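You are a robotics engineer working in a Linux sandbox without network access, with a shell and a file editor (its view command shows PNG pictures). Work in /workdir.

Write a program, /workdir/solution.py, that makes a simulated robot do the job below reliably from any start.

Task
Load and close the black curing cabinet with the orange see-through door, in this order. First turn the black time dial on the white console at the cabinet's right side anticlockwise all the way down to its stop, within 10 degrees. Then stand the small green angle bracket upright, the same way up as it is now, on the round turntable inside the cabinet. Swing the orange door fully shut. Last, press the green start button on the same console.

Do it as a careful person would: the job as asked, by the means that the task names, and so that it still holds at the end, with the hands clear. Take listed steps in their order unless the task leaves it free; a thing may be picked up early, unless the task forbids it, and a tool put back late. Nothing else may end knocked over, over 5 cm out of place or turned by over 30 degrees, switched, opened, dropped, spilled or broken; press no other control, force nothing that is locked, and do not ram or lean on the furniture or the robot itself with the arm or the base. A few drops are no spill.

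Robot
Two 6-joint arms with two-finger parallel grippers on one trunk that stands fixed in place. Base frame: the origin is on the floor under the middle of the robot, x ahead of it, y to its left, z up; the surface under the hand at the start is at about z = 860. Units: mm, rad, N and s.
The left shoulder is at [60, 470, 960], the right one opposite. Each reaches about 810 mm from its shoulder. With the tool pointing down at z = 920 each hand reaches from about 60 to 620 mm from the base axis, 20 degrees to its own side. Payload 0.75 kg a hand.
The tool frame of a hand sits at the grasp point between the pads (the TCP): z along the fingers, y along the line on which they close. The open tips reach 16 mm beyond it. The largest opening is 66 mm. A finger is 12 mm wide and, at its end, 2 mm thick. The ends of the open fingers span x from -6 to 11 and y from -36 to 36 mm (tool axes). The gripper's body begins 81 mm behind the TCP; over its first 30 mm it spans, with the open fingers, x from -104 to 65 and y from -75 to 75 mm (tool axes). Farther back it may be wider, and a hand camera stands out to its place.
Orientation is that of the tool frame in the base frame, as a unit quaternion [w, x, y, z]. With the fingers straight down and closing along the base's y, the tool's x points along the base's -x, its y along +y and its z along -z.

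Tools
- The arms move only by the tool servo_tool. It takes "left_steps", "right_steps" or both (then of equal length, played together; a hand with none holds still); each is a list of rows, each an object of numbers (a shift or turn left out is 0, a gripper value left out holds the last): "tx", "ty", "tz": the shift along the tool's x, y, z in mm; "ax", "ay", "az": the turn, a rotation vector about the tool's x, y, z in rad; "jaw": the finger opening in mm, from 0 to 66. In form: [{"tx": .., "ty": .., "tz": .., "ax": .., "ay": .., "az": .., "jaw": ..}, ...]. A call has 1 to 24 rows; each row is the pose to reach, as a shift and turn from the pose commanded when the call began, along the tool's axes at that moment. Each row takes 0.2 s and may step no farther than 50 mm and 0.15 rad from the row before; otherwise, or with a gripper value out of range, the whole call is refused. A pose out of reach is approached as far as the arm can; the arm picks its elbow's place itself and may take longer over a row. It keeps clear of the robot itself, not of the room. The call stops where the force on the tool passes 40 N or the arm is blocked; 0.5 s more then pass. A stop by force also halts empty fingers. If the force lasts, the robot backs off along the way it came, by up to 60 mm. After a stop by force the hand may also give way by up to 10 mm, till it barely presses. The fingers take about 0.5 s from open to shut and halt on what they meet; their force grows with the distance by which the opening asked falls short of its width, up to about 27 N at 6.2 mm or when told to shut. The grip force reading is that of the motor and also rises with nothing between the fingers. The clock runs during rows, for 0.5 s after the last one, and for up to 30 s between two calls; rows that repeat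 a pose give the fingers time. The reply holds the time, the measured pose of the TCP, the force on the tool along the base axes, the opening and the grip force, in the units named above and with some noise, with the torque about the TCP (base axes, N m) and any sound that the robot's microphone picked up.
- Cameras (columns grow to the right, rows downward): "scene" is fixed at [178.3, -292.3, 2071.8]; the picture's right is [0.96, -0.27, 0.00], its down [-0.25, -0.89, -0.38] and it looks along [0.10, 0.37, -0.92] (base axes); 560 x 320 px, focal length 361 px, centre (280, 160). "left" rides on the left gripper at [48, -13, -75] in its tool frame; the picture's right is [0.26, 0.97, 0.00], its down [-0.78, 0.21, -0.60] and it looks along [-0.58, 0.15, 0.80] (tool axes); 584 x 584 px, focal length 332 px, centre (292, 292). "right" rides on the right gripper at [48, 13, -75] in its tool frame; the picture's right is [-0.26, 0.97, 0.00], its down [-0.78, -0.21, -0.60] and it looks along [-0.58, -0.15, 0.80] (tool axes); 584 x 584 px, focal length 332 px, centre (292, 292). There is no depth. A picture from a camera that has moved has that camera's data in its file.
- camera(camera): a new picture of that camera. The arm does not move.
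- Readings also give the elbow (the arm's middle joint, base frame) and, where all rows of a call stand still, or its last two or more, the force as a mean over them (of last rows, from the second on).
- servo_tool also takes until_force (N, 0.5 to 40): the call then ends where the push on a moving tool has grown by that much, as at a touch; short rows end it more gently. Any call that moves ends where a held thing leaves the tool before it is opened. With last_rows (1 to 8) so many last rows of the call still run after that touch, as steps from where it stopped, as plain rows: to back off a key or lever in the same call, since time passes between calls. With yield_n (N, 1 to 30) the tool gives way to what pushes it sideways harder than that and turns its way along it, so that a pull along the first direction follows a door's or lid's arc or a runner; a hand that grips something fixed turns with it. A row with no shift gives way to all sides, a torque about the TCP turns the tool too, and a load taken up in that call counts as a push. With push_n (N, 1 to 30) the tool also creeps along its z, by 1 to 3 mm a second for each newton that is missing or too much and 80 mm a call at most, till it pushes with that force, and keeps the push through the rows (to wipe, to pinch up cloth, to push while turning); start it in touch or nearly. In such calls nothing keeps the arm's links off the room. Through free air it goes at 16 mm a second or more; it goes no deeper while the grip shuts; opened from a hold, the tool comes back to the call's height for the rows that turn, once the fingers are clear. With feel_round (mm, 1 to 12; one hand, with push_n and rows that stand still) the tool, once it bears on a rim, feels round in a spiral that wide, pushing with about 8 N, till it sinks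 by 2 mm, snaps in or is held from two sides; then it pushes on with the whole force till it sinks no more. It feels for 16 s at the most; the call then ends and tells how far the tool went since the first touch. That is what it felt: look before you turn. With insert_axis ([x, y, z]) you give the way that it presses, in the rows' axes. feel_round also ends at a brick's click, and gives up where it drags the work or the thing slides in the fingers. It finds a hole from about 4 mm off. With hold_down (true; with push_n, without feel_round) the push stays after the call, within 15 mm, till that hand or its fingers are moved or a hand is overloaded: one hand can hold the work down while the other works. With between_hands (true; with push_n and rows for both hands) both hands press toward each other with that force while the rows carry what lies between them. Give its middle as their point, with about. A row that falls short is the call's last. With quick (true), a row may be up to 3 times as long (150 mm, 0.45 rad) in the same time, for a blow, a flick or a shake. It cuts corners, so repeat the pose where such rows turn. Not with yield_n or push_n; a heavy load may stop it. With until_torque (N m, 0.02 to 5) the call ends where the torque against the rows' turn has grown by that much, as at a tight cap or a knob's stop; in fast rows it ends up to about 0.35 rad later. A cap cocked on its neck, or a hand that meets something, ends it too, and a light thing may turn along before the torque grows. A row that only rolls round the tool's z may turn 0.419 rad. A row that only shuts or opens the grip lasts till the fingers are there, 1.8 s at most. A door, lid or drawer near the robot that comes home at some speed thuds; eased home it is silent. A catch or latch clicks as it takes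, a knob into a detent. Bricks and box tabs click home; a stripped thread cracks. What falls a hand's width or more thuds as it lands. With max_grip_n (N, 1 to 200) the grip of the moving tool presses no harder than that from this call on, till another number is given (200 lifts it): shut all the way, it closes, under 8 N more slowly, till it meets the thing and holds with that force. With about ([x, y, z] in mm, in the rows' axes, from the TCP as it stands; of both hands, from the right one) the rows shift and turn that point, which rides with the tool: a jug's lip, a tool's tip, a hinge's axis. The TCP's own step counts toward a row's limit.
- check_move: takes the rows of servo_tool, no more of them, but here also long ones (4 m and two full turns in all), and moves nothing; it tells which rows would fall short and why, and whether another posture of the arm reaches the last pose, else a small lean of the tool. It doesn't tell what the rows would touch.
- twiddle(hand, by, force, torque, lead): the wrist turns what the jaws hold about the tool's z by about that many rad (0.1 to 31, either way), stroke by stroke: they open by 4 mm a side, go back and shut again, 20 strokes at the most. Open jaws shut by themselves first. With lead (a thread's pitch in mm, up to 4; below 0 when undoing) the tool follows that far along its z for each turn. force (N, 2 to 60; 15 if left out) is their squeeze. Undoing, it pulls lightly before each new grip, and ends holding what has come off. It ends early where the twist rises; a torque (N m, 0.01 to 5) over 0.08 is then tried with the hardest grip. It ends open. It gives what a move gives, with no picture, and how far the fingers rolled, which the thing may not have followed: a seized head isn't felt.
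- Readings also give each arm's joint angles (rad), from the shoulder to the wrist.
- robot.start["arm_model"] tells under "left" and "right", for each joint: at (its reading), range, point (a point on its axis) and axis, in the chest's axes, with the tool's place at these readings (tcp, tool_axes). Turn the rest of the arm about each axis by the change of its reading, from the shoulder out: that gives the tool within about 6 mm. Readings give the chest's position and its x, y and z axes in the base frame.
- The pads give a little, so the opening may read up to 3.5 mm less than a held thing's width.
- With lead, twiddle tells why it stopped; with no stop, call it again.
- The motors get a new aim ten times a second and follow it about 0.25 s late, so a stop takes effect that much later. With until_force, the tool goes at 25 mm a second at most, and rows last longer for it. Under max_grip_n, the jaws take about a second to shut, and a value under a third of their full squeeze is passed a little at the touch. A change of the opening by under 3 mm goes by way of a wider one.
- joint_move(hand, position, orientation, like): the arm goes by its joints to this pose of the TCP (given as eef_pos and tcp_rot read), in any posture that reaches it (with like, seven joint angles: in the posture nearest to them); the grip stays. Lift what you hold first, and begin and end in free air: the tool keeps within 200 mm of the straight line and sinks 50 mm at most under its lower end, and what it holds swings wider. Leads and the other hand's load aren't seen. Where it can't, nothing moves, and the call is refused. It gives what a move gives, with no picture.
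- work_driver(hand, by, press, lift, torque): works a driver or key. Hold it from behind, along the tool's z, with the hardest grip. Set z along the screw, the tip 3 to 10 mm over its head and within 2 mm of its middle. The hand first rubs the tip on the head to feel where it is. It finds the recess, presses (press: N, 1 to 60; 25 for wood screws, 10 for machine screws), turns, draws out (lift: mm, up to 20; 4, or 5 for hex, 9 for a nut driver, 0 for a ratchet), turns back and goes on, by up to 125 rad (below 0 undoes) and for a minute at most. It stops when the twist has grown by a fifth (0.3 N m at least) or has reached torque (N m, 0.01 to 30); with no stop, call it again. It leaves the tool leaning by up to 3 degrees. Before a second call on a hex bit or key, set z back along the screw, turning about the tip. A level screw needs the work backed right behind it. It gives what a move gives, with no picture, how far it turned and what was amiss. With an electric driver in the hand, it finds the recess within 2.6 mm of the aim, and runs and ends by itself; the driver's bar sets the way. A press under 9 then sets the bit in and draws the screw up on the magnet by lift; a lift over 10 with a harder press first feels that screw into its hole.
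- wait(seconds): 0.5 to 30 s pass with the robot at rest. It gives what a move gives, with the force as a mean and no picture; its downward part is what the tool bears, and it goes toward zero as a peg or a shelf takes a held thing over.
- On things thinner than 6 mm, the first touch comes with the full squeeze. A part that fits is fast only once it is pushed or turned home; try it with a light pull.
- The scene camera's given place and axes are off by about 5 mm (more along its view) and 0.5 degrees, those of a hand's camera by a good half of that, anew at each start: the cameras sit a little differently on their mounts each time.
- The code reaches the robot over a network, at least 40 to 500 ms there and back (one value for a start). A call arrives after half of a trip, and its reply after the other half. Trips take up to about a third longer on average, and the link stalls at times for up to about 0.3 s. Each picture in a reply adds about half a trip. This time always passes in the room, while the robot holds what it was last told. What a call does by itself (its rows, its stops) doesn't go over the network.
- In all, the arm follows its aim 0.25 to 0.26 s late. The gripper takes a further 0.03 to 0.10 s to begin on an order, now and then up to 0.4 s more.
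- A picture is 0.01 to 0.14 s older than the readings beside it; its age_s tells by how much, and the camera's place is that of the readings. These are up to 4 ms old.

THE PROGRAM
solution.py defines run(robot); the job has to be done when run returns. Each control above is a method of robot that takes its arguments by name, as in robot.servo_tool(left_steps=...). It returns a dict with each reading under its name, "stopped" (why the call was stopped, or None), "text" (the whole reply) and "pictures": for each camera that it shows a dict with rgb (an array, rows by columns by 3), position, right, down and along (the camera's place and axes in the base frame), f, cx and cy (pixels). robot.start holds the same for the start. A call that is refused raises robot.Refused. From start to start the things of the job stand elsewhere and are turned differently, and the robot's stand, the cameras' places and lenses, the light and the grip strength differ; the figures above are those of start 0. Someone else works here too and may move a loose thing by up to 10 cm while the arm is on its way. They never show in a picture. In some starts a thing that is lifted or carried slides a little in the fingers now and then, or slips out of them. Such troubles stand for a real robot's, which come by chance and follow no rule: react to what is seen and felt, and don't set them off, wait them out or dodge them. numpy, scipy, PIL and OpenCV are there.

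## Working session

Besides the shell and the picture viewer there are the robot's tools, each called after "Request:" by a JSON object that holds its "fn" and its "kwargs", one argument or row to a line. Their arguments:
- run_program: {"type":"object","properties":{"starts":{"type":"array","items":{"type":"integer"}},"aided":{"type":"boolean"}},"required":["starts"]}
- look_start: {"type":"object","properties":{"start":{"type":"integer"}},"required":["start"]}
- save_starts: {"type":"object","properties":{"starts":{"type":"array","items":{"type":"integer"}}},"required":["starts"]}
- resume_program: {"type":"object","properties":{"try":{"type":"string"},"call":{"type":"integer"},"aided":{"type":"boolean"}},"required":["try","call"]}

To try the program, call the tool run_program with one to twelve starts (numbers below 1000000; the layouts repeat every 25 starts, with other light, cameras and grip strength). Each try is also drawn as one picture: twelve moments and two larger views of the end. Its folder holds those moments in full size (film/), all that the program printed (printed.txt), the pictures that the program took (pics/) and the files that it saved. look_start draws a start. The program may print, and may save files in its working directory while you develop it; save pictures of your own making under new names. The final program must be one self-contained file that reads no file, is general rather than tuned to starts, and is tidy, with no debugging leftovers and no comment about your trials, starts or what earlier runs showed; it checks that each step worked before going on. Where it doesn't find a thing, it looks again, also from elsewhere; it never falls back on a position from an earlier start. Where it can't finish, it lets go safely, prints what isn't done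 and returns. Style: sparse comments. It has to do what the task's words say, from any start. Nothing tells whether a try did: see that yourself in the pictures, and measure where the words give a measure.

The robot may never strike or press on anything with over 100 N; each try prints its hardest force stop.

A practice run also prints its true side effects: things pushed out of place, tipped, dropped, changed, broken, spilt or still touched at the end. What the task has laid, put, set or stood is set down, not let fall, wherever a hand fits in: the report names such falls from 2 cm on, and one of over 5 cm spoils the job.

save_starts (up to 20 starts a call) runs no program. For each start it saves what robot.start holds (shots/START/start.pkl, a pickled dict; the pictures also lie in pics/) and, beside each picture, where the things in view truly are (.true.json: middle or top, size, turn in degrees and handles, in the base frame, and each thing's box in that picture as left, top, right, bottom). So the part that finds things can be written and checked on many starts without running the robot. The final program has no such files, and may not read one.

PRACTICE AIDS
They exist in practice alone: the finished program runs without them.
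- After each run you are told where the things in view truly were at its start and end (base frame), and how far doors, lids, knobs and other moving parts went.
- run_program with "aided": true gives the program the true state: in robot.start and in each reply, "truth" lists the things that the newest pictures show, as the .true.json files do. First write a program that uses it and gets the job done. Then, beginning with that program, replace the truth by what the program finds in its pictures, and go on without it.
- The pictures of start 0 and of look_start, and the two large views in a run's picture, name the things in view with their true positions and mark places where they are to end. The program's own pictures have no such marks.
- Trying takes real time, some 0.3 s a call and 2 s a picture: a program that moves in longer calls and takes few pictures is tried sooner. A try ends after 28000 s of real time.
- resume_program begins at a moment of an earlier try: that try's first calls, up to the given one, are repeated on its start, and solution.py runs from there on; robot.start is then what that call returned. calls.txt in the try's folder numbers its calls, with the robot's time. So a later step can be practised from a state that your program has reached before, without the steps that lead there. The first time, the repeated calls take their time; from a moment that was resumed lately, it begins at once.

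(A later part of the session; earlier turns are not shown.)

```bash
cd /workdir && cat src/e_job.py
```

```text
Grasp = namedtuple("Grasp", "pose jaw widths lifts")
Plan = namedtuple("Plan", "worth room arm grasp goal poses")

# A bracket is lifted by its two ends. Where there is no room for that, it is first dragged by its foot.
GRASPS = [Grasp(shift(6, 0, 16.5) @ pointing(yaw * DEG, pitch * DEG) @ inv(PAD), OPEN, (45.5, 53), True)
          for yaw in (0, 180) for pitch in (43, 50, 65, 88)]
DRAGS = [Grasp(shift(0, -side * back, 14.5) @ pointing(side * 90 * DEG, pitch * DEG) @ inv(PAD), 56.0, (24, 39), False)
         for side in (1, -1) for pitch, back in ((56, 8), (47, 8), (90, 0), (115, -8), (124, -8))]
ROLLING = GRASPS[0]._replace(pose=shift(3, 0, 15) @ pointing(0, 40 * DEG) @ inv(PAD))
DRAG_STEPS = ((0, -65), (0, 65), (0, -100), (0, 100), (-40, -55), (-40, 55), (-65, 0))
STAND_OFFS = (75, 40)
ON_TURNTABLE = np.array([shift(*PLATE + (x, y, 0)) @ spin(Z, heading * DEG) for heading in range(0, 360, 10)
                         for x, y in ((0, 0), (-12, 0), (-24, 0), (-18, -12), (-18, 12), (-30, 14), (-30, -14))])
ON_BENCH = np.array([shift(-140, y, 0) @ spin(Z, heading * DEG)
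                     for y in (200, 130, 65, 10, -60) for heading in range(0, 360, 30)])
DOORWAY = -85.0
EMPTY = 2.0
SWEEP_RADIUS = DOOR_WIDTH + 40


def into_panel(place, roll=0.0, lean=0.0):
    """A tool that points into the console's face, rolled clockwise and leaning about its own y."""
    return PANEL @ shift(*place) @ spin(Z, -roll - 90 * DEG) @ spin(X, np.pi) @ spin(Y, lean)


def floor_under(place):
    if norm(place[:2] - PLATE[:2]) < 88:
        return PLATE[Z]
    return 12.0 if in_cabinet(place) and place[X] > -27 else 0.0


def resting(pose):
    return shift(*pose[:2, 3], floor_under(pose[:3, 3])) @ spin(Z, heading_of(pose))


def lowest(pose):
    return apply(pose, BRACKET)[..., Z].min(-1)


def rolled(angle):
    """A bracket's turn about its diagonal; half a turn swaps its legs."""
    diagonal = shift(0, 0, 18) @ spin(Y, 135 * DEG)
    return diagonal @ spin(Z, angle) @ inv(diagonal)


def faces_back(pose, way):
    """Whether a fallen bracket faces the other way than it was carried there, and so lies on its other leg."""
    gaps = norm(way[:, :2, 3] - pose[:2, 3], axis=1)
    return (np.cos(heading_of(way[gaps < gaps.min() + 30]) - heading_of(pose)) < -0.3).all()


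def on_turntable(pose):
    return norm(pose[:2, 3] - PLATE[:2]) < 45


def carry_ways(start, goal, lifts):
    """Chains of bracket poses that lead low over the surfaces from one place to another, with their costs."""
    def at(pose, x, y, z):
        return shift(x, y, z) @ spin(Z, heading_of(pose))

    def doorways(pose):
        if not in_cabinet(pose[:3, 3]):
            return [[]]
        return [[at(pose, DOORWAY, pose[Y, 3] + aside, PLATE[Z] + 14)] for aside in (0, -50, 40)]

    if not lifts:
        yield between(start, goal), 0
        return
    for lift in (20, 52):
        first, last = (at(pose, *pose[:2, 3], max(floor_under(pose[:3, 3]) + 14, lift)) for pose in (start, goal))
        detour = nudge(first, difference(last, first) / 2)
        detour[X, 3] = -170
        ways = [[]] if in_cabinet(start[:3, 3]) and in_cabinet(goal[:3, 3]) else [
            out + middle + back for out, middle, back in product(doorways(start), ([], [detour]), doorways(goal))]
        for way in ways:
            stops = [start, first, *way, last, goal]
            yield np.vstack([between(*pair) for pair in zip(stops, stops[1:])]), (lift - 20) / 5


class Job(Cell):
    def __init__(self, robot):
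        super().__init__(robot)
        self.taken_from = {}
        self.texts = {}
        self.carried = None
        self.falls = {}
        self.tipped = set()
        self.pressed = False

    def read_console(self, arm):
        """The dial's angle and the display."""
        for ranges in ((215, 260), (260, 310), (320, 380, 450)):
            view, _ = self.look(CONSOLE, ranges, [arm], side=PANEL[:3, 2])
            if view and arm.learn(view):
                angle, display = view.dial_angle(), view.display()
                if angle is not None and np.isnan(display).mean() < 0.3:
                    return angle, display
        raise Trouble("the console could not be read")

    def plan_twist(self, arm, angle):
        """The best margin and the tool's poses for taking the dial from an angle to just past its stop."""
        options = []
        for lean in np.arange(-24, 25, 6) * DEG:
            turn = into_panel((0, 0, RIB_TOP - 1.5), np.linspace(angle, DIAL_STOP - 4 * DEG, 30), lean) @ inv(PAD)
            away = shift(*PANEL[:3, 2] * 35)
            poses = np.vstack([between(away @ turn[0], turn[0]), turn, between(turn[-1], away @ turn[-1])])
            room = self.path_room(arm, arm.solve(poses), 34, but=["controls"])
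            options.append((min(room, 8) - 12 * abs(lean), room, turn))
        return max(options, key=lambda option: option[0])[1:]

    def turn_dial(self):
        arm = max(self.by_nearness(CONSOLE), key=lambda each: min(self.plan_twist(each, -DIAL_STOP)[0], -15))
        self.calibrate(arm)
        out = PANEL[:3, 2]
        for _ in range(5):
            angle, _ = self.read_console(arm)
            if angle < DIAL_STOP + 5 * DEG:
                return
            room, turn = self.plan_twist(arm, angle)
            if room < -5:
                raise Trouble("the dial is out of reach")
            with self.recovering(arm):
                arm.jaw = 34.0
                self.go(arm, arm.solve(shift(*out * 35) @ turn[0]))
                arm.slide(shift(*out * 18) @ turn[0])
                arm.settle(shift(*out * 18) @ turn[0])
                arm.slide(turn[0], speed=8)
                arm.settle(turn[0])
                arm.grip(0)
                if 3 < arm.width < 30:
                    arm.follow(arm.solve(turn), speed=12, touching=True)
                arm.grip(34)
                arm.slide(shift(*out * 35) @ arm.tool)
        raise Hopeless("the dial did not stay at its stop")

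    def spot_bracket(self, view, colour, near, within):
        """Notes and gives the pose of an upright bracket in a view, or None."""
        fit = view.find_bracket(colour, np.r_[near[:2], floor_under(near) + 16], within)
        if fit is None or fit[1] > 1.6:
            return None
        self.brackets[colour] = resting(fit[0])
        return self.brackets[colour]

    def bracket_hints(self, colour):
        if colour in self.brackets:
            yield self.brackets[colour][:3, 3] + (0, 0, 16)
        else:
            yield from self.scene_view(self.robot.start["pictures"]["scene"]).bracket_places(colour)
        for arm in self.arms:
            self.park(arm)
        yield from self.scene_view().bracket_places(colour)
        yield from np.array([(-130, y, 16) for y in (0, 130, -130, 260, -260, -390, -520)] + [PLATE + (0, 0, 16)])

    def inspect(self, colour, place):
        for ranges in ((220, 280, 350), (300, 400)):
            view, _ = self.look(place, ranges)
            pose = view and self.spot_bracket(view, colour, place, 50)
            if pose is not None:
                return pose
        return None

    def locate(self, colour):
        for hint in self.bracket_hints(colour):
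            view, _ = self.look(hint)
            for place in view.bracket_places(colour) if view else []:
                pose = self.spot_bracket(view, colour, place, 50) if norm(place - hint) < 60 else None
                pose = self.inspect(colour, place) if pose is None else pose
                if pose is not None:
                    return pose
        raise Trouble(f"the {colour} bracket was not found standing upright")

    def plan_move(self, colour, start, goals, costs, choices=None, approach=True):
        """The best way to take a bracket to one of the goals with one of the arms and grasps, or None."""
        options = []
        for arm, grasp in choices or product(self.arms, GRASPS):
            tool, bound = start @ grasp.pose, AMPLE
            if approach:
                way_in = arm.solve(between(tool @ shift(0, 0, -STAND_OFFS[0]), tool))
                bound = min(bound, self.path_room(arm, way_in, grasp.jaw, [colour]))
            if bound > 0:
                rooms = np.minimum(self.room(arm, arm.solve(goals @ grasp.pose), grasp.jaw, [colour]), bound)
                cost = costs + 2 * np.abs(wrap(heading_of(goals) - heading_of(start)))
                options += [(rooms[i] - cost[i], cost[i], arm, grasp, goals[i]) for i in np.flatnonzero(rooms > 0)]
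        best = None
        for bound, cost, arm, grasp, goal in sorted(options, key=lambda option: -option[0])[:80]:
            if best and best.worth > bound - 2:
                break
            for poses, extra in carry_ways(start, goal, grasp.lifts):
                path = arm.solve(poses @ grasp.pose)
                room = min(self.path_room(arm, path, grasp.widths[1], [colour]), bound + cost)
                if room > 0:
                    load = apply(poses[6:-6], [(0, 10, 18), (0, -10, 18)])
                    room = min(room, distance(load, self.obstacles(arm, [colour])).min(initial=99) - 18)
                if room > 0 and (best is None or room - cost - extra > best.worth):
                    best = Plan(room - cost - extra, room, arm, grasp, goal, poses)
                if best and best.worth > bound - 2:
                    break
        return best

    def plan_delivery(self, colour, start, goals, costs):
        """Plans the move to a goal or, failing a good one, a first leg along the bench that leads to one."""
        best = self.plan_move(colour, start, goals, costs)
        nearby = np.array([shift(x, y, 0) @ start for x, y in DRAG_STEPS
                           if start[X, 3] + x > BENCH_EDGE + 45 and not in_cabinet(start[:3, 3])])
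        for spots, grasps in ((ON_BENCH, GRASPS), (nearby, DRAGS)):
            if best and best.room > (7 if grasps is GRASPS else 3):
                break
            legs = (self.plan_move(colour, start, spot[None], np.zeros(1), product(self.arms, grasps)) for spot in spots)
            for leg in sorted(filter(None, legs), key=lambda leg: -leg.worth):
                to_beat = best.room + 3 if best else 0
                onward = to_beat < min(leg.room, 15) and self.plan_move(colour, leg.goal, goals, costs)
                if onward and onward.room > to_beat:
                    best = leg._replace(room=min(leg.room, onward.room))
                elif best is None and not leg.grasp.lifts:
                    best = leg._replace(room=0)
        if best is None:
            raise Trouble(f"no way was found to move the {colour} bracket")
        return best

    def plan_roll(self, colour, pose):
        """A plan that swaps a bracket's legs where it stands, or None."""
        plans, raised, tool = [], shift(0, 0, 30) @ pose, pose @ ROLLING.pose
        for arm, angle in product(self.arms, (np.pi, -np.pi)):
            turn = raised @ rolled(np.linspace(0, angle, 40))
            poses = np.vstack([between(pose, raised), turn, between(turn[-1], pose @ rolled(angle))])
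            tools = np.vstack([between(tool @ shift(0, 0, -STAND_OFFS[0]), tool), poses @ ROLLING.pose])
            room = self.path_room(arm, arm.solve(tools), OPEN, [colour])
            if room > 5:
                plans.append(Plan(room + 5 * arm.calibrated, room, arm, ROLLING, pose, poses))
        return max(plans, key=lambda plan: plan.worth, default=None)

    def plan_righting(self, colour, pose):
        plan = self.plan_roll(colour, pose)
        if plan is None:
            spots = ON_BENCH[[self.plan_roll(colour, spot) is not None for spot in ON_BENCH]]
            plan = self.plan_delivery(colour, pose, spots, np.zeros(len(spots)))
        return plan

    def pick(self, colour, plan):
        arm, grasp, pose = plan.arm, plan.grasp, self.brackets[colour]
        arm.jaw = OPEN
        for far in STAND_OFFS:
            target = pose @ grasp.pose @ shift(0, 0, -far)
            if far == STAND_OFFS[0]:
                self.go(arm, arm.solve(target))
            else:
                arm.slide(target)
                arm.settle(target)
            expected, pose = pose, self.spot_bracket(arm.view(), colour, pose[:3, 3], 60)
            if pose is None or norm(difference(pose, expected) / ([0.3] * 3 + [25] * 3)) > 1:
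                raise Trouble("the bracket is not where it was")
        self.taken_from.setdefault(colour, pose)
        target = pose @ grasp.pose
        arm.jaw = grasp.jaw
        arm.slide(target @ shift(0, 0, -26))
        arm.settle(target @ shift(0, 0, -26))
        arm.slide(target, speed=8)
        arm.settle(target)
        arm.grip(0, max_grip_n=200 if grasp.lifts else 10)
        for _ in range(3):
            if not grasp.lifts and arm.width > grasp.widths[1]:
                arm.slide(shift(0, 0, 2) @ arm.tool, speed=1, touching=True)
        if not grasp.widths[0] < arm.width < grasp.widths[1]:
            raise Trouble("the grasp missed")
        # The closing fingers centre the bracket and turn it square to them.
        held = inv(pose) @ arm.tool
        across = np.cross(held[:3, 1], grasp.pose[:3, 1])
        arm.held = nudge(held, np.r_[across, grasp.pose[:3, 1] * (grasp.pose[:3, 1] @ (grasp.pose - held)[:3, 3])])
        return arm.tool @ inv(arm.held)

    def check_hold(self, arm, colour):
        """Updates how the bracket sits in the fingers."""
        view, pose = arm.view(), arm.tool @ inv(arm.held)
        if arm.width < EMPTY:
            raise Trouble("the bracket is not in the hand")
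        points = view.bracket_outline(colour, apply(pose, (0, 0, 16)), 45)
        if points is not None:
            for _ in range(2):
                pose, miss = view.fit_bracket(points, pose, np.array([0.03, 0.1, 0.03, 7, 1.5, 7]))
            if miss < 0.8:
                arm.held = inv(pose) @ arm.tool

    def deliver(self, colour, plan):
        arm, goal, poses = plan.arm, plan.goal, plan.poses
        start = self.pick(colour, plan)
        if plan.grasp is not ROLLING:
            choice = arm, plan.grasp._replace(pose=arm.held)
            poses = (self.plan_move(colour, start, goal[None], np.zeros(1), [choice], approach=False) or plan).poses
        self.carried = colour, poses
        if plan.grasp.lifts:
            self.carry(arm, colour, poses[:np.flatnonzero(lowest(poses) > goal[Z, 3] + 11)[-1] + 1])
            if plan.grasp is ROLLING:
                arm.held = rolled(np.pi) @ arm.held
                self.tipped.remove(colour)
            self.set_down(arm, colour, goal)
        else:
            arm.follow(arm.solve(poses @ arm.held), speed=8, touching=True)
        self.brackets[colour] = goal
        self.release(arm, plan.grasp.jaw)
        self.back_off(arm, 70)
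        return self.spot_bracket(arm.view(), colour, goal[:3, 3], 50)

    def carry(self, arm, colour, poses):
        """Takes the bracket along its way, checking the hold before the cabinet's sill and at the end."""
        outside = np.flatnonzero(poses[:, X, 3] < DOORWAY + 1)
        for part in np.split(poses, outside[-1:] + 1 if in_cabinet(poses[-1, :3, 3]) else []):
            path = arm.solve(part @ arm.held)
            if self.path_room(arm, path, arm.width, [colour]) < -4:
                raise Trouble("the bracket sits badly in the fingers")
            arm.follow(np.vstack([sweep(arm.joints, path[0]), path]), speed=20)
            self.check_hold(arm, colour)

    def set_down(self, arm, colour, goal):
        """Levels the bracket if the hand has room for that, and lowers it till it rests."""
        level = shift(0, 0, 6) @ goal @ arm.held
        if self.room(arm, arm.solve(level), arm.width, [colour]) > 2:
            arm.slide(level, speed=4)
        for height in (2, 1, 0):
            gap = lowest(arm.tool @ inv(arm.held)) - goal[Z, 3]
            if gap > height + 2:
                arm.slide(shift(0, 0, height - gap) @ arm.tool, speed=4)

    def release(self, arm, jaw):
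        arm.held, arm.jaw, arm.aim = None, jaw, None
        arm.send([{"jaw": float(opening)} for opening in np.linspace(min(arm.width + 4, jaw), jaw, 4)])

    def back_off(self, arm, far):
        """Draws the hand back along its fingers, but level under the cabinet's roof."""
        back = -arm.tool[:3, 2] * (1, 1, 0 if arm.tool[X, 3] > 0 and in_cabinet(arm.tool[:3, 3]) else 1)
        arm.slide(shift(0, 0, 5) @ arm.tool, speed=5)
        arm.slide(shift(*back * far / norm(back)) @ arm.tool)
        arm.grip(OPEN)

    def let_go(self, arm):
        """Lowers what the hand still holds, opens it and draws it back."""
        if arm.held is not None:
            pose, (colour, way) = arm.tool @ inv(arm.held), self.carried
            self.brackets[colour] = resting(pose)
            if arm.width < EMPTY:
                self.falls[colour] = way
            else:
                with suppress(Trouble):
                    arm.slide(shift(0, 0, resting(pose)[Z, 3] - lowest(pose)) @ arm.tool, speed=6, touching=True)
        if arm.jaw == 0 and arm.width > EMPTY:
            with suppress(Trouble):
                self.release(arm, min(arm.width + 22, OPEN))
        arm.held = None
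        with suppress(Trouble):
            self.back_off(arm, 45)

    @contextmanager
    def recovering(self, arm):
        try:
            yield
        except (Trouble, self.robot.Refused) as trouble:
            print(f"Trying again: {trouble}.")
            self.let_go(arm)

    def move_bracket(self, colour, goals, costs, arrived):
        pose = None
        for _ in range(12):
            pose = self.locate(colour) if pose is None else pose
            if colour in self.falls and faces_back(pose, self.falls.pop(colour)):
                self.tipped ^= {colour}
            if colour in self.tipped:
                plan = self.plan_righting(colour, pose)
            elif arrived(pose):
                return
            else:
                plan = self.plan_delivery(colour, pose, goals, costs)
            pose = None
            if not plan.arm.calibrated:
                self.calibrate(plan.arm)
                self.measure_door()
                continue
            with self.recovering(plan.arm):
                pose = self.deliver(colour, plan)
        raise Hopeless(f"the {colour} bracket did not get to its place")

    def in_sweep(self, place):
        x, y, _ = apply(inv(door_pose(self.door)), place)
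        return np.hypot(x, y) < SWEEP_RADIUS and x > 0 and not in_cabinet(place) and place[X] < HINGE[X]

    def survey(self):
        """Finds a spare bracket that stands in the door's way, looking from the door's inner side."""
        self.brackets.pop("yellow", None)
        for part in (0.7, 0.3):
            if self.door * part > 15 * DEG:
                door = door_pose(self.door * part)
                view, _ = self.look(apply(door, (0, -150, 16)), (330, 400, 470), side=door[:3, 0] * 0.4 + (0, 0, 0.9))
                if any(self.in_sweep(place) and self.inspect("yellow", place) is not None
                       for place in (view.bracket_places("yellow") if view else [])):
                    return

    def load_bracket(self):
        self.measure_door()
        self.survey()
        self.move_bracket("green", ON_TURNTABLE, norm(ON_TURNTABLE[:, :3, 3] - PLATE, axis=1) / 8, on_turntable)

    def clear_sweep(self):
        self.measure_door()
        self.survey()
        if "yellow" in self.brackets and self.in_sweep(self.brackets["yellow"][:3, 3]):
            spots = ON_BENCH[[not self.in_sweep(spot[:3, 3]) for spot in ON_BENCH]]
            self.move_bracket("yellow", spots, norm(spots[:, :3, 3] - self.brackets["yellow"][:3, 3], axis=1) / 30,
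                              lambda pose: not self.in_sweep(pose[:3, 3]))

    def put_back(self):
        if "yellow" in self.taken_from:
            home = self.taken_from["yellow"]
            self.move_bracket("yellow", home[None], np.zeros(1),
                              lambda pose: norm(difference(pose, home) / ([15 * DEG] * 3 + [20] * 3)) < 1)

    def door_pushes(self, arm, overrun):
        """Ways to push the door with shut fingertips: the angle reached, the margin and the joint path."""
        for (radius, height), pitch, square in product(((175, 220), (125, 205), (80, 205)), (20, 40, 60),
                                                       (0.25, 0.6, 1)):
            lead = 30 if arm.calibrated else 50
            angles = np.linspace(self.door + lead / radius, -overrun / radius if arm.calibrated else 20 * DEG, 50)
            tips = apply(door_pose(angles), (-TIP_RADIUS, -radius, height))
            bearing = arm.bearing(tips)
            tools = pointing(bearing + square * wrap(-angles - bearing), pitch * DEG)
            tools[:, :3, 3] = tips
            path = arm.solve(tools @ inv(FINGERTIP))
            doors = inv(door_pose(np.minimum(angles, self.door)))
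            centres, radii = arm.balls(path, 0, skip=3)
            room = np.min([arm.slack(path), arm.clearance(path, self.obstacles(arm, ["door"]) + SUPPORTS, 0, skip=3) - arm.doubt,
                           (distance(apply(doors, centres), DOOR) - radii).min(1) - 2 - 0.7 * arm.doubt], 0)
            good = (room > 2) & ((doors @ tools)[:, X, 2] > 0.42) & (np.abs(np.gradient(path, axis=0)).max(1) < 0.3)
            count = np.argmin(np.r_[good, False])
            if count and angles[count - 1] < max(self.door - 12 * DEG, 0):
                yield angles[count - 1], min(room[:count].min(), AMPLE) + radius / 15, path[:count]

    def shut_door(self):
        self.clear_sweep()
        reader = self.by_nearness(CONSOLE)[0]
        if "open" not in self.texts:
            _, self.texts["open"] = self.read_console(reader)
        overrun = 2
        for _ in range(7):
            pushes = [(arm, *push) for arm in self.arms for push in self.door_pushes(arm, overrun)]
            if not pushes:
                waiting = [arm for arm in self.arms if not arm.calibrated]
                if not waiting:
                    raise Trouble("the door is out of reach")
                self.calibrate(waiting[0])
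                continue
            arm, end, _, path = max(pushes, key=lambda push: push[2] + (100 if push[1] < 0 else -push[1] / DEG))
            before = self.door
            with self.recovering(arm):
                arm.jaw = 0.0
                self.go(arm, path[0])
                arm.follow(path, speed=11, touching=True)
                self.door = max(end, 0)
                outward = -door_pose(self.door)[:3, 0] - arm.tool[:3, 2]
                arm.slide(shift(*outward * 25) @ arm.tool)
            self.measure_door()
            if self.door > max(before - 4 * DEG, 3 * DEG):
                raise Hopeless("the door is blocked")
            if end < 0 and self.door < 3 * DEG:
                self.door = 0.0
                _, self.texts["shut"] = self.read_console(reader)
                if not same_text(self.texts["shut"], self.texts["open"]):
                    return
            overrun += 3 * (end < 0)
        raise Hopeless("the door did not stay shut")

    def press_start(self):
        arm = self.by_nearness(CONSOLE)[0]
        self.calibrate(arm)
        options = []
        for roll, lean in product(np.arange(-90, 91, 45) * DEG, np.arange(-20, 21, 10) * DEG):
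            tool = into_panel(BUTTON + (0, 0, TIP_RADIUS), roll, lean) @ inv(FINGERTIP)
            path = arm.solve(between(shift(*PANEL[:3, 2] * 35) @ tool, tool))
            room = min(arm.slack(path).min(), arm.clearance(path, self.obstacles(arm) + SUPPORTS, 0, skip=2).min())
            options.append((min(room, 8) - 10 * abs(lean) - abs(roll), tool))
        tool, out = max(options, key=lambda option: option[0])[1], PANEL[:3, 2]
        for force in (10, 16, 24):
            if self.started(arm):
                return
            with self.recovering(arm):
                arm.jaw = 0.0
                self.go(arm, arm.solve(shift(*out * 35) @ tool))
                arm.slide(shift(*out * 16) @ tool)
                arm.settle(shift(*out * 16) @ tool)
                arm.slide(shift(*out * 5) @ tool, speed=5)
                self.pressed = True
                with suppress(Trouble):
                    arm.slide(shift(*out * -force * 0.55) @ tool, speed=1, touching=True, until_force=force)
                arm.withdraw(out * 35)
        if not self.started(arm):
            raise Hopeless("the cabinet did not start")

    def started(self, arm):
        return self.pressed and not same_text(self.read_console(arm)[1], self.texts["shut"])


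def persist(step, errors):
    for _ in range(2):
        try:
            return step()
        except errors as trouble:
            print(f"Trying again: {trouble}.")
    return step()


def run(robot):
    job = Job(robot)
    errors = (Trouble, robot.Refused)
    steps = [("find the console", job.find_console), ("turn the dial down", job.turn_dial),
             ("stand the green bracket on the turntable", job.load_bracket), ("shut the door", job.shut_door),
             ("put back what stood in the door's way", job.put_back), ("press start", job.press_start)]
    try:
        while steps:
            persist(steps[0][1], errors)
            steps.pop(0)
    except (Hopeless, *errors) as trouble:
        print(f"Giving up: {trouble}. Not done: {'; '.join(name for name, _ in steps)}.")
    for arm in job.arms:
        with suppress(*errors):
            persist(partial(job.park, arm), errors)
```

```bash
cd /workdir && cat src/c_arm.py src/d_cell.py
```

```text
LEAN = np.arctan2(60, 300)
UPPER_ARM, FOREARM, HAND = np.hypot(60, 300), 300.0, 199.8
LIMITS = np.array([(-2.9, 2.9), (-1.7, 1.17), (0.52, 2.7), (-2.95, 2.95), (0.22, 2.17), (-2.95, 2.95)])
HOME = np.array([0, -0.5, 1.5, 0, 2.0, 0])
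PAD = shift(3.5, 0, 6)
FINGERTIP = shift(4.4, 0, 12.4)
TIP_RADIUS = 3.0

# How far friction leaves a joint from its aim when it last moved forward and when it last moved back.
LAG = np.array([(-5, 2, -7, -4, -6, -9), (5, 33, 17, 11, 9, 7)]) / 1000
DEAD_BAND = np.array([1.2, 1.2, 1.5, 4, 3, 6]) / 1000
JOINT_SPREAD = np.array([1.3, 1.0, 1.2, 2.5, 2.0, 2.2]) * DEG
SIGHTING_NOISE = np.diag(np.square([0.25 * DEG] * 3 + [0.8] * 3))

# Spheres (x, y, z, radius) that fill a finger from its tip back, and the rest of the hand.
FINGER_BALLS = np.array([(4.4, 0, 11, 4.5), (3, 2, 0, 8), (2, 5, -15, 12), (0, 11, -35, 17), (0, 15, -58, 21)])
HAND_BALLS = np.array([(0, y, -94, 19) for y in (-58, -30, 30, 58)]
                      + [(-82, 0, -106, 27), (-45, 0, -115, 22), (52, 13, -85, 17), (52, -13, -85, 17),
                         (0, 0, -115, 33), (0, 0, -160, 33), (0, 0, -HAND, 35)])


def links(joints):
    """The poses of upper arm, forearm and tool, from the shoulder."""
    q = np.moveaxis(joints, -1, 0)
    upper = spin(Z, q[0]) @ spin(Y, q[1] + LEAN)
    fore = upper @ shift(0, 0, UPPER_ARM) @ spin(Y, q[2] - LEAN)
    wrist = spin(Z, q[3]) @ spin(Y, q[4]) @ spin(Z, q[5])
    return upper, fore, fore @ shift(0, 0, FOREARM) @ wrist @ shift(0, 0, HAND)


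def joints_for(tool):
    wrist = apply(tool, (0, 0, -HAND))
    span = norm(wrist, axis=-1)
    swing, rise = np.arctan2(wrist[..., Y], wrist[..., X]), np.arccos(wrist[..., Z] / span)
    at_shoulder, at_wrist = (np.arccos(np.clip((near ** 2 + span ** 2 - far ** 2) / (2 * near * span), -1, 1))
                             for near, far in ((UPPER_ARM, FOREARM), (FOREARM, UPPER_ARM)))
    rest = spin(Y, -rise - at_wrist) @ spin(Z, -swing) @ tool
    return np.stack([swing, rise - at_shoulder - LEAN, at_shoulder + at_wrist + LEAN,
                     np.arctan2(rest[..., 1, 2], rest[..., 0, 2]), np.arccos(np.clip(rest[..., 2, 2], -1, 1)),
                     np.arctan2(rest[..., 2, 1], -rest[..., 2, 0])], -1)


def sweep(first, last):
    return np.linspace(first, last, int(np.abs(last - first).max() / 0.04) + 2)


def smooth(path):
    return np.abs(np.diff(path, axis=0)).max(initial=0) < 0.7


def strides(path, speed, turn):
    """The number of rows that each step of a joint path takes."""
    steps = inv(links(path[:-1])[2]) @ links(path[1:])[2]
    return np.max([norm(steps[:, :3, 3], axis=1) / speed, norm(turn_of(steps), axis=1) / turn,
                   np.abs(np.diff(path, axis=0)).max(1) / 0.16], axis=0)


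def paced(path, speed):
    run = np.r_[0, np.cumsum(strides(path, speed, min(speed / 150, 0.11)) + 1e-6)]
    stops = np.linspace(0, run[-1], int(run[-1]) + 2)
    return np.stack([np.interp(stops, run, column) for column in path.T], -1)


def rows_for(steps, jaw):
    return [dict(zip(("tx", "ty", "tz", "ax", "ay", "az"), step), jaw=jaw) for step in steps.tolist()]


class Arm:
    """One arm; its joints are the readings plus the offsets learnt on the console."""

    def __init__(self, robot, side):
        self.robot, self.side = robot, side
        self.signs = np.array([-1, 1, 1, -1, 1, -1]) if side == "left" else np.ones(6)
        self.shoulder = shift(60, 470 if side == "left" else -470, 960)
        self.origin = shift(0, 0, -BENCH_HEIGHT) @ self.shoulder
        self.offsets = np.zeros(6)
        self.sightings = []
        self.calibrated = False
        self.lag = LAG.copy()
        self.jaw = OPEN
        self.held = None
        self.aim = None
        self.read(robot.start)
        turn = Rotation.from_quat(np.roll(robot.start[side + "_tcp_rot"], -1)).as_rotvec()
        tool = pose_of(turn, robot.start[side + "_eef_pos"])
        picture = robot.start["pictures"][side]
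        self.mount = self.stated_mount = inv(tool) @ camera_pose(picture)
        self.brightest = picture["rgb"].max(2) * (self.width > OPEN - 1.5)

    def read(self, reply):
        self.reply = reply
        self.readings = np.delete(reply[self.side + "_joint angles"], 2) * self.signs
        self.width = reply[self.side + "_grip_width"]

    @property
    def joints(self):
        return self.readings + self.offsets

    @property
    def doubt(self):
        return 0 if self.calibrated else 15

    @property
    def tool(self):
        return self.tool_at(self.joints)

    def tool_at(self, joints):
        return self.origin @ links(joints)[2]

    def solve(self, poses):
        return joints_for(inv(self.origin) @ poses)

    def bearing(self, place):
        return np.arctan2(place[..., Y] - self.origin[Y, 3], place[..., X] - self.origin[X, 3])

    def slack(self, joints):
        """How far joints are from their limits, counting 0.01 rad as a millimetre."""
        readings = joints - self.offsets
        return 100 * np.minimum(readings - LIMITS[:, 0], LIMITS[:, 1] - readings).min(-1)

    def balls(self, joints, jaw, skip=0):
        """Centres and radii of spheres that fill the arm, leaving out so many from each fingertip."""
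        upper, fore, tool = (self.origin @ pose for pose in links(joints))
        fingers = [(FINGER_BALLS[skip:] + (0, jaw / 2, 0, 0)) * (1, side, 1, 1) for side in (1, -1)]
        hand = np.vstack(fingers + [HAND_BALLS])
        along = np.outer(np.arange(0, 300, 45), (0, 0, 1))
        centres = np.concatenate([apply(tool, hand[:, :3]), apply(fore, along), apply(upper, along[4:])], -2)
        return centres, np.r_[hand[:, 3], [35] * 7, [38] * 3]

    def clearance(self, joints, blocks, jaw=OPEN, skip=0):
        centres, radii = self.balls(joints, jaw, skip)
        return (distance(centres, blocks) - radii).min(-1) - 3

    def blocks(self):
        upper, fore, tool = (self.origin @ pose for pose in links(self.joints))
        return [block((-50, -50, -100), (50, 50, UPPER_ARM + 40), upper),
                block((-45, -45, -40), (45, 45, FOREARM + 40), fore),
                block((-110, -78, -HAND), (70, 78, 16), tool)]

    def resync(self):
        """Makes the commanded pose known again, without moving the arm."""
        self.aim = self.readings - self.lag.mean(0) / 2
        pose = self.shoulder @ links(self.aim)[2]
        turn = np.roll(Rotation.from_matrix(pose[:3, :3]).as_quat(), 1)
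        try:
            self.read(self.robot.joint_move(hand=self.side, position=pose[:3, 3].tolist(), orientation=turn.tolist(),
                                            like=np.insert(self.aim * self.signs, 2, 0).tolist()))
        except self.robot.Refused:
            self.aim = self.readings

    def send(self, rows, **guard):
        """Plays rows and tells whether they were within reach."""
        self.read(self.robot.servo_tool(**{self.side + "_steps": rows}, **guard))
        reached = "out of reach" not in self.reply["text"]
        if self.reply["stopped"] or not reached:
            self.aim = None
        if self.reply["stopped"]:
            raise Trouble(f"the {self.side} arm {self.reply['stopped']}")
        return reached

    def play(self, aims, **guard):
        aims = np.vstack([np.linspace(first, last, int(count) + 2)[1:] for first, last, count in
                          zip(aims, aims[1:], strides(aims, 46, 0.14))])
        for part in np.array_split(aims, -(-len(aims) // 24)):
            steps = inv(links(self.aim)[2]) @ links(part)[2]
            if not self.send(rows_for(np.c_[steps[:, :3, 3], turn_of(steps)], self.jaw), **guard):
                raise Trouble(f"the {self.side} arm fell short")
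            self.aim = part[-1]

    def withdraw(self, offset):
        """Shifts the hand off what it presses on."""
        self.aim = None
        self.send(rows_for(np.outer((0.1, 0.3, 0.6, 1), offset @ self.tool[:3, :3]), self.jaw))

    def follow(self, path, speed=28, touching=False, **guard):
        """Runs along a joint path, leading each joint by what friction holds it back."""
        if self.aim is None:
            self.resync()
        path = path + np.outer(np.linspace(1, 0, len(path)), self.joints - path[0])
        path = paced(path, speed) - self.offsets
        loads = np.ones(path.shape)
        loads[:, 1] = norm(apply(links(path)[2], (0, 0, -110))[:, :2], axis=1) / 360 + 0.01
        aims, reached, way = [self.aim], path[0], np.zeros(6)
        for point, load in zip(path[1:], loads[1:]):
            moving = np.abs(point - reached) > DEAD_BAND
            way = np.where(moving, np.sign(point - reached), way)
            reached = np.where(moving, point, reached)
            aims.append(np.where(moving, point - np.where(way > 0, *self.lag) * load, aims[-1]))
        self.play(np.array(aims), **guard)
        behind = self.readings - self.aim
        if touching or np.abs(behind - LAG.mean(0) * loads[-1]).max() > 0.045:
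            self.aim = None
        else:
            seen = np.clip(behind / loads[-1], LAG - 0.012, LAG + 0.012)
            self.lag += np.array([way > 0, way < 0]) * 0.6 * (seen - self.lag)

    def settle(self, pose):
        for _ in range(3):
            error = difference(pose, self.tool)
            if norm(error[3:]) < 2 and norm(error[:3]) < 1.5 * DEG:
                return
            self.follow(sweep(self.joints, self.solve(pose)), speed=10)

    def slide(self, pose, speed=12, touching=False, **guard):
        path = self.solve(between(self.tool, pose))
        if self.slack(path).min() < -12 or not smooth(path):
            raise Trouble(f"the {self.side} arm cannot reach there")
        self.follow(path, speed, touching, **guard)

    def rear_up(self, height):
        """Lifts the hand from the shoulder alone, which is possible from any posture."""
        reach = norm((self.tool - self.origin)[:2, 3])
        self.follow(sweep(self.joints, self.joints - (0, max(height - self.tool[Z, 3], 10) / reach, 0, 0, 0, 0)))

    def grip(self, jaw, **guard):
        self.jaw = float(jaw)
        self.send([{"jaw": self.jaw}], **guard)

    def view(self):
        picture = self.robot.camera(camera=self.side)["pictures"][self.side]
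        self.readings = joints_for(inv(self.shoulder) @ camera_pose(picture) @ inv(self.stated_mount))
        view = View(picture, None)
        if self.width > OPEN - 1.5 and not self.calibrated:
            self.brightest = np.maximum(self.brightest, view.rgb.max(2))
            self.mount = view.fit_mount(self.brightest, self.stated_mount)
        view.pose = self.tool @ self.mount
        view.hide_fingers(self.mount, self.width)
        return view

    def learn(self, view):
        """Refits the arm's place and offsets if a view shows the console, and corrects that view's pose."""
        fit = view.fit_console()
        if fit is None:
            return False
        view.pose = PANEL @ fit[0]
        self.sightings.append((self.readings, fit[0], inv(np.linalg.cholesky(fit[1] + SIGHTING_NOISE))))
        spread = np.r_[300, 300, 4, 0.6 * DEG, JOINT_SPREAD]
        guess = shift(*self.origin[:2, 3], self.shoulder[Z, 3] - BENCH_HEIGHT)

        def unpack(values):
            values = values * spread
            return guess @ shift(*values[:3]) @ spin(Z, values[3]), values[4:]

        def misses(values):
            origin, offsets = unpack(values)
            rows = [weight @ difference(inv(PANEL) @ origin @ links(readings + offsets)[2] @ self.mount, eye)
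                    for readings, eye, weight in self.sightings]
            return np.concatenate(rows + [values])

        self.origin, self.offsets = unpack(least_squares(misses, np.zeros(len(spread)), max_nfev=15).x)
        return True


CONSOLE = apply(PANEL, (0, 35, 0))
CLUTTER = block((-900, -1500, -200), (900, 1500, 35))
GAZE = np.array([0, -0.34, 0.94])
AMPLE = 20.0


class Cell:
    """What is known of the room, and the ways to move and look about in it."""

    def __init__(self, robot):
        self.robot = robot
        self.arms = [Arm(robot, "right"), Arm(robot, "left")]
        self.cabinet = shift(0, 0, BENCH_HEIGHT)
        self.unexplored = True
        self.door = None
        self.brackets = {}

    def put_cabinet(self, pose):
        self.cabinet = pose
        for arm in self.arms:
            if not arm.sightings:
                arm.origin = inv(pose) @ arm.shoulder

    def by_nearness(self, place):
        return sorted(self.arms, key=lambda arm: norm(arm.origin[:3, 3] - place) - 300 * arm.calibrated)

    def obstacles(self, arm, but=()):
        """All that an arm has to keep off, apart from the level surfaces."""
        blocks = [block((-75, -75, -100), (75, 75, 30), arm.origin)]
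        if self.unexplored:
            return blocks + [block((200, -1500, 0), (900, 1500, 260), inv(self.cabinet) @ shift(0, 0, BENCH_HEIGHT))]
        blocks += FURNITURE + (CONTROLS if "controls" not in but else [])
        if "door" not in but:
            for angle in np.arange(0, 106, 15) * DEG if self.door is None else [self.door]:
                blocks += door_blocks(angle)
        return blocks + [bracket_block(pose) for colour, pose in self.brackets.items() if colour not in but]

    def room(self, arm, joints, jaw=OPEN, but=()):
        """The margin in mm that joint positions leave to the obstacles and to the joints' limits."""
        return np.min([arm.slack(joints), arm.clearance(joints, self.obstacles(arm, but), jaw),
                       arm.clearance(joints, SUPPORTS, jaw, skip=4) + 6], axis=0)

    def path_room(self, arm, path, jaw=OPEN, but=()):
        if arm.slack(path).min() < -2 or not smooth(path):
            return -np.inf
        return self.room(arm, path, jaw, but).min()

    def ways_out(self, arm, joints, blocks):
        """Retreats from a pose that get little closer to anything; from under the cabinet's roof they start level."""
        tool, ways = arm.tool_at(joints), []
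        roofed = in_cabinet(tool[:3, 3]) and tool[Z, 3] < DOOR_TOP
        backs = [-tool[:3, 2] * (1, 1, 0)] + [np.array([-0.7, side, 0]) for side in (-0.15, 0, 0.15) if roofed]
        for back, away, up in product(backs, (190, 300) if roofed else (0, 90, 190, 300), (15, 70, 160, 280)):
            corner, end = shift(*0.7 * roofed * away * back) @ tool, shift(*away * back + (0, 0, up)) @ tool
            path = arm.solve(np.vstack([between(tool, corner), between(corner, end)]))
            if arm.slack(path).min() > min(arm.slack(joints), 0) - 1 and smooth(path):
                ways.append((arm.clearance(path, blocks, arm.jaw).min(), path))
        least = min(arm.clearance(joints, blocks, arm.jaw), AMPLE)
        least = min(least - max(least / 2, 3), max([-10] + [margin - 2 for margin, _ in ways]))
        return [joints[None]] + [path for margin, path in ways if margin > least]

    def route(self, arm, goal):
        """A free joint path to a goal: straight retreats at both ends, joined in free air."""
        other, = (each for each in self.arms if each is not arm)
        blocks = self.obstacles(arm) + other.blocks() + SUPPORTS
        options = []
        for out, back in product(self.ways_out(arm, arm.joints, blocks), self.ways_out(arm, goal, blocks)):
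            for stops in ((out[-1], back[-1]), (out[-1], HOME, back[-1])):
                middle = np.vstack([sweep(*pair) for pair in zip(stops, stops[1:])])
                options.append((len(out) + len(back) + len(middle), middle, np.vstack([out, middle, back[::-1]])))
        best = (0, None)
        for _, middle, path in sorted(options, key=lambda option: option[0]):
            margin = arm.clearance(middle, blocks + [CLUTTER], arm.jaw).min()
            if margin > AMPLE + arm.doubt:
                return path
            if margin > best[0]:
                best = (margin, path)
        if best[1] is None:
            raise Trouble(f"the {arm.side} arm has no free way")
        return best[1]

    def park(self, arm):
        if np.abs(arm.joints - HOME).max() > 0.12:
            arm.follow(self.route(arm, HOME))

    def go(self, arm, goal):
        for other in self.arms:
            if other is not arm:
                self.park(other)
        arm.follow(self.route(arm, goal))

    def viewpoints(self, arm, place, ranges, rolls=(0,)):
        """Joint positions in free air from which the hand's camera sees a place beyond its fingers."""
        turn, pitch, roll, far = np.array(list(product(range(-90, 91, 15), range(45, 106, 15), rolls, ranges))).T
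        tools = pointing(arm.bearing(place) + turn * DEG, pitch * DEG, roll * DEG)
        tools[:, :3, 3] = place - (tools[:, :3, :3] @ apply(arm.mount, np.outer(far, GAZE))[..., None])[..., 0]
        joints = arm.solve(tools)
        good = (arm.slack(joints) > 8) & (abs(joints[:, 3]) < 1.7)
        if not self.unexplored:
            rays = place + ((tools @ arm.mount)[:, None, :3, 3] - place) * np.linspace(0.25, 1, 16)[:, None]
            leaf = [] if self.door is None else door_blocks(self.door)[:1]
            good &= distance(rays, FURNITURE + leaf).min(1) > 12
        joints = joints[good]
        return joints[arm.clearance(joints, self.obstacles(arm) + SUPPORTS + [CLUTTER]) > AMPLE + 5 + arm.doubt]

    def look(self, place, ranges=(220, 280, 350, 430), arms=None, side=(0, 0, 1)):
        """A close view of a place, from about the given side, and the arm that took it; or None twice."""
        place = np.asarray(place, float)
        for arm in arms or self.by_nearness(place):
            options = self.viewpoints(arm, place, ranges)
            if len(options):
                rays = (arm.tool_at(options) @ arm.mount)[:, :3, 3] - place
                far = norm(rays, axis=1)
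                cost = far / 150 - 2.5 * rays @ side / far + np.abs(options - arm.joints).max(1) / 2
                arm.jaw = OPEN
                self.go(arm, options[cost.argmin()])
                return arm.view(), arm
        return None, None

    def scene_view(self, picture=None):
        picture = picture or self.robot.camera(camera="scene")["pictures"]["scene"]
        return View(picture, inv(self.cabinet) @ camera_pose(picture))

    def display_hints(self):
        """Places in the base frame that may hold the console: where a display glows, then all along the bench."""
        start = self.robot.start["pictures"]
        for picture in start.values():
            view = self.scene_view(picture)
            yield from apply(self.cabinet, np.reshape(view.display_places(), (-1, 3)))
        yield from apply(self.cabinet, np.reshape(self.scene_view().display_places(), (-1, 3)))
        for x, y in product((560, 420, 700), (-280, 60, -600, 400, 700)):
            yield np.array([x, y, BENCH_HEIGHT + 100])

    def find_console(self):
        for arm in self.arms:
            arm.rear_up(335)
        middle = apply(PANEL, (np.mean(DISPLAY[:2]), np.mean(DISPLAY[2:]), 0))
        for hint in self.display_hints():
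            view, arm = self.look(apply(inv(self.cabinet), hint), ranges=(340, 400, 470, 550))
            for place in apply(self.cabinet, np.reshape(view.display_places() if view else [], (-1, 3))):
                self.put_cabinet(shift(*(place - middle)[:2], BENCH_HEIGHT))
                view.pose = arm.tool @ arm.mount
                if arm.learn(view):
                    self.put_cabinet(arm.shoulder @ inv(arm.origin))
                    self.unexplored = False
                    return
        raise Trouble("the console was not found")

    def calibrate(self, arm):
        """Views the console from postures as unlike each other as possible."""
        if arm.calibrated:
            return
        options = self.viewpoints(arm, CONSOLE, (210, 270, 340), rolls=(-35, 0, 35))
        rays = apply(inv(PANEL), (arm.tool_at(options) @ arm.mount)[:, :3, 3]) - (0, 35, 0)
        options = options[rays[:, Z] > 0.72 * norm(rays, axis=1)]
        seen, tried = 0, [sighting[0] for sighting in arm.sightings] or [arm.joints]
        while seen < 4:
            if len(tried) > 9 or not len(options):
                raise Trouble(f"the {arm.side} hand gets no good view of the console")
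            novelty = norm((options[:, None] - tried) * (3, 2, 2, 1, 1.5, 1), axis=2).min(1)
            tried.append(options[(novelty - 0.3 * norm(options - arm.joints, axis=1)).argmax()])
            arm.jaw = OPEN
            self.go(arm, tried[-1])
            seen += arm.learn(arm.view())
        arm.calibrated = True
        self.put_cabinet(arm.shoulder @ inv(arm.origin))

    def measure_door(self):
        """Finds the door's angle in a view of its face."""
        expected = self.door
        for guess in ([] if expected is None else [expected]) + [70 * DEG, 10 * DEG, 100 * DEG]:
            place, normal = apply(door_pose(guess), (0, -130, 120)), door_pose(guess)[:3, 0]
            arm = self.by_nearness(place)[0]
            side = normal * np.sign(normal @ (arm.origin[:3, 3] - place)) * 0.7 + (0, 0, 0.7)
            view, _ = self.look(place, (350, 410, 470), side=side)
            angle = view and view.door_angle()
            if angle is not None:
                self.door = max(angle, 0.0)
                return view
        raise Trouble("the door was not found")
```

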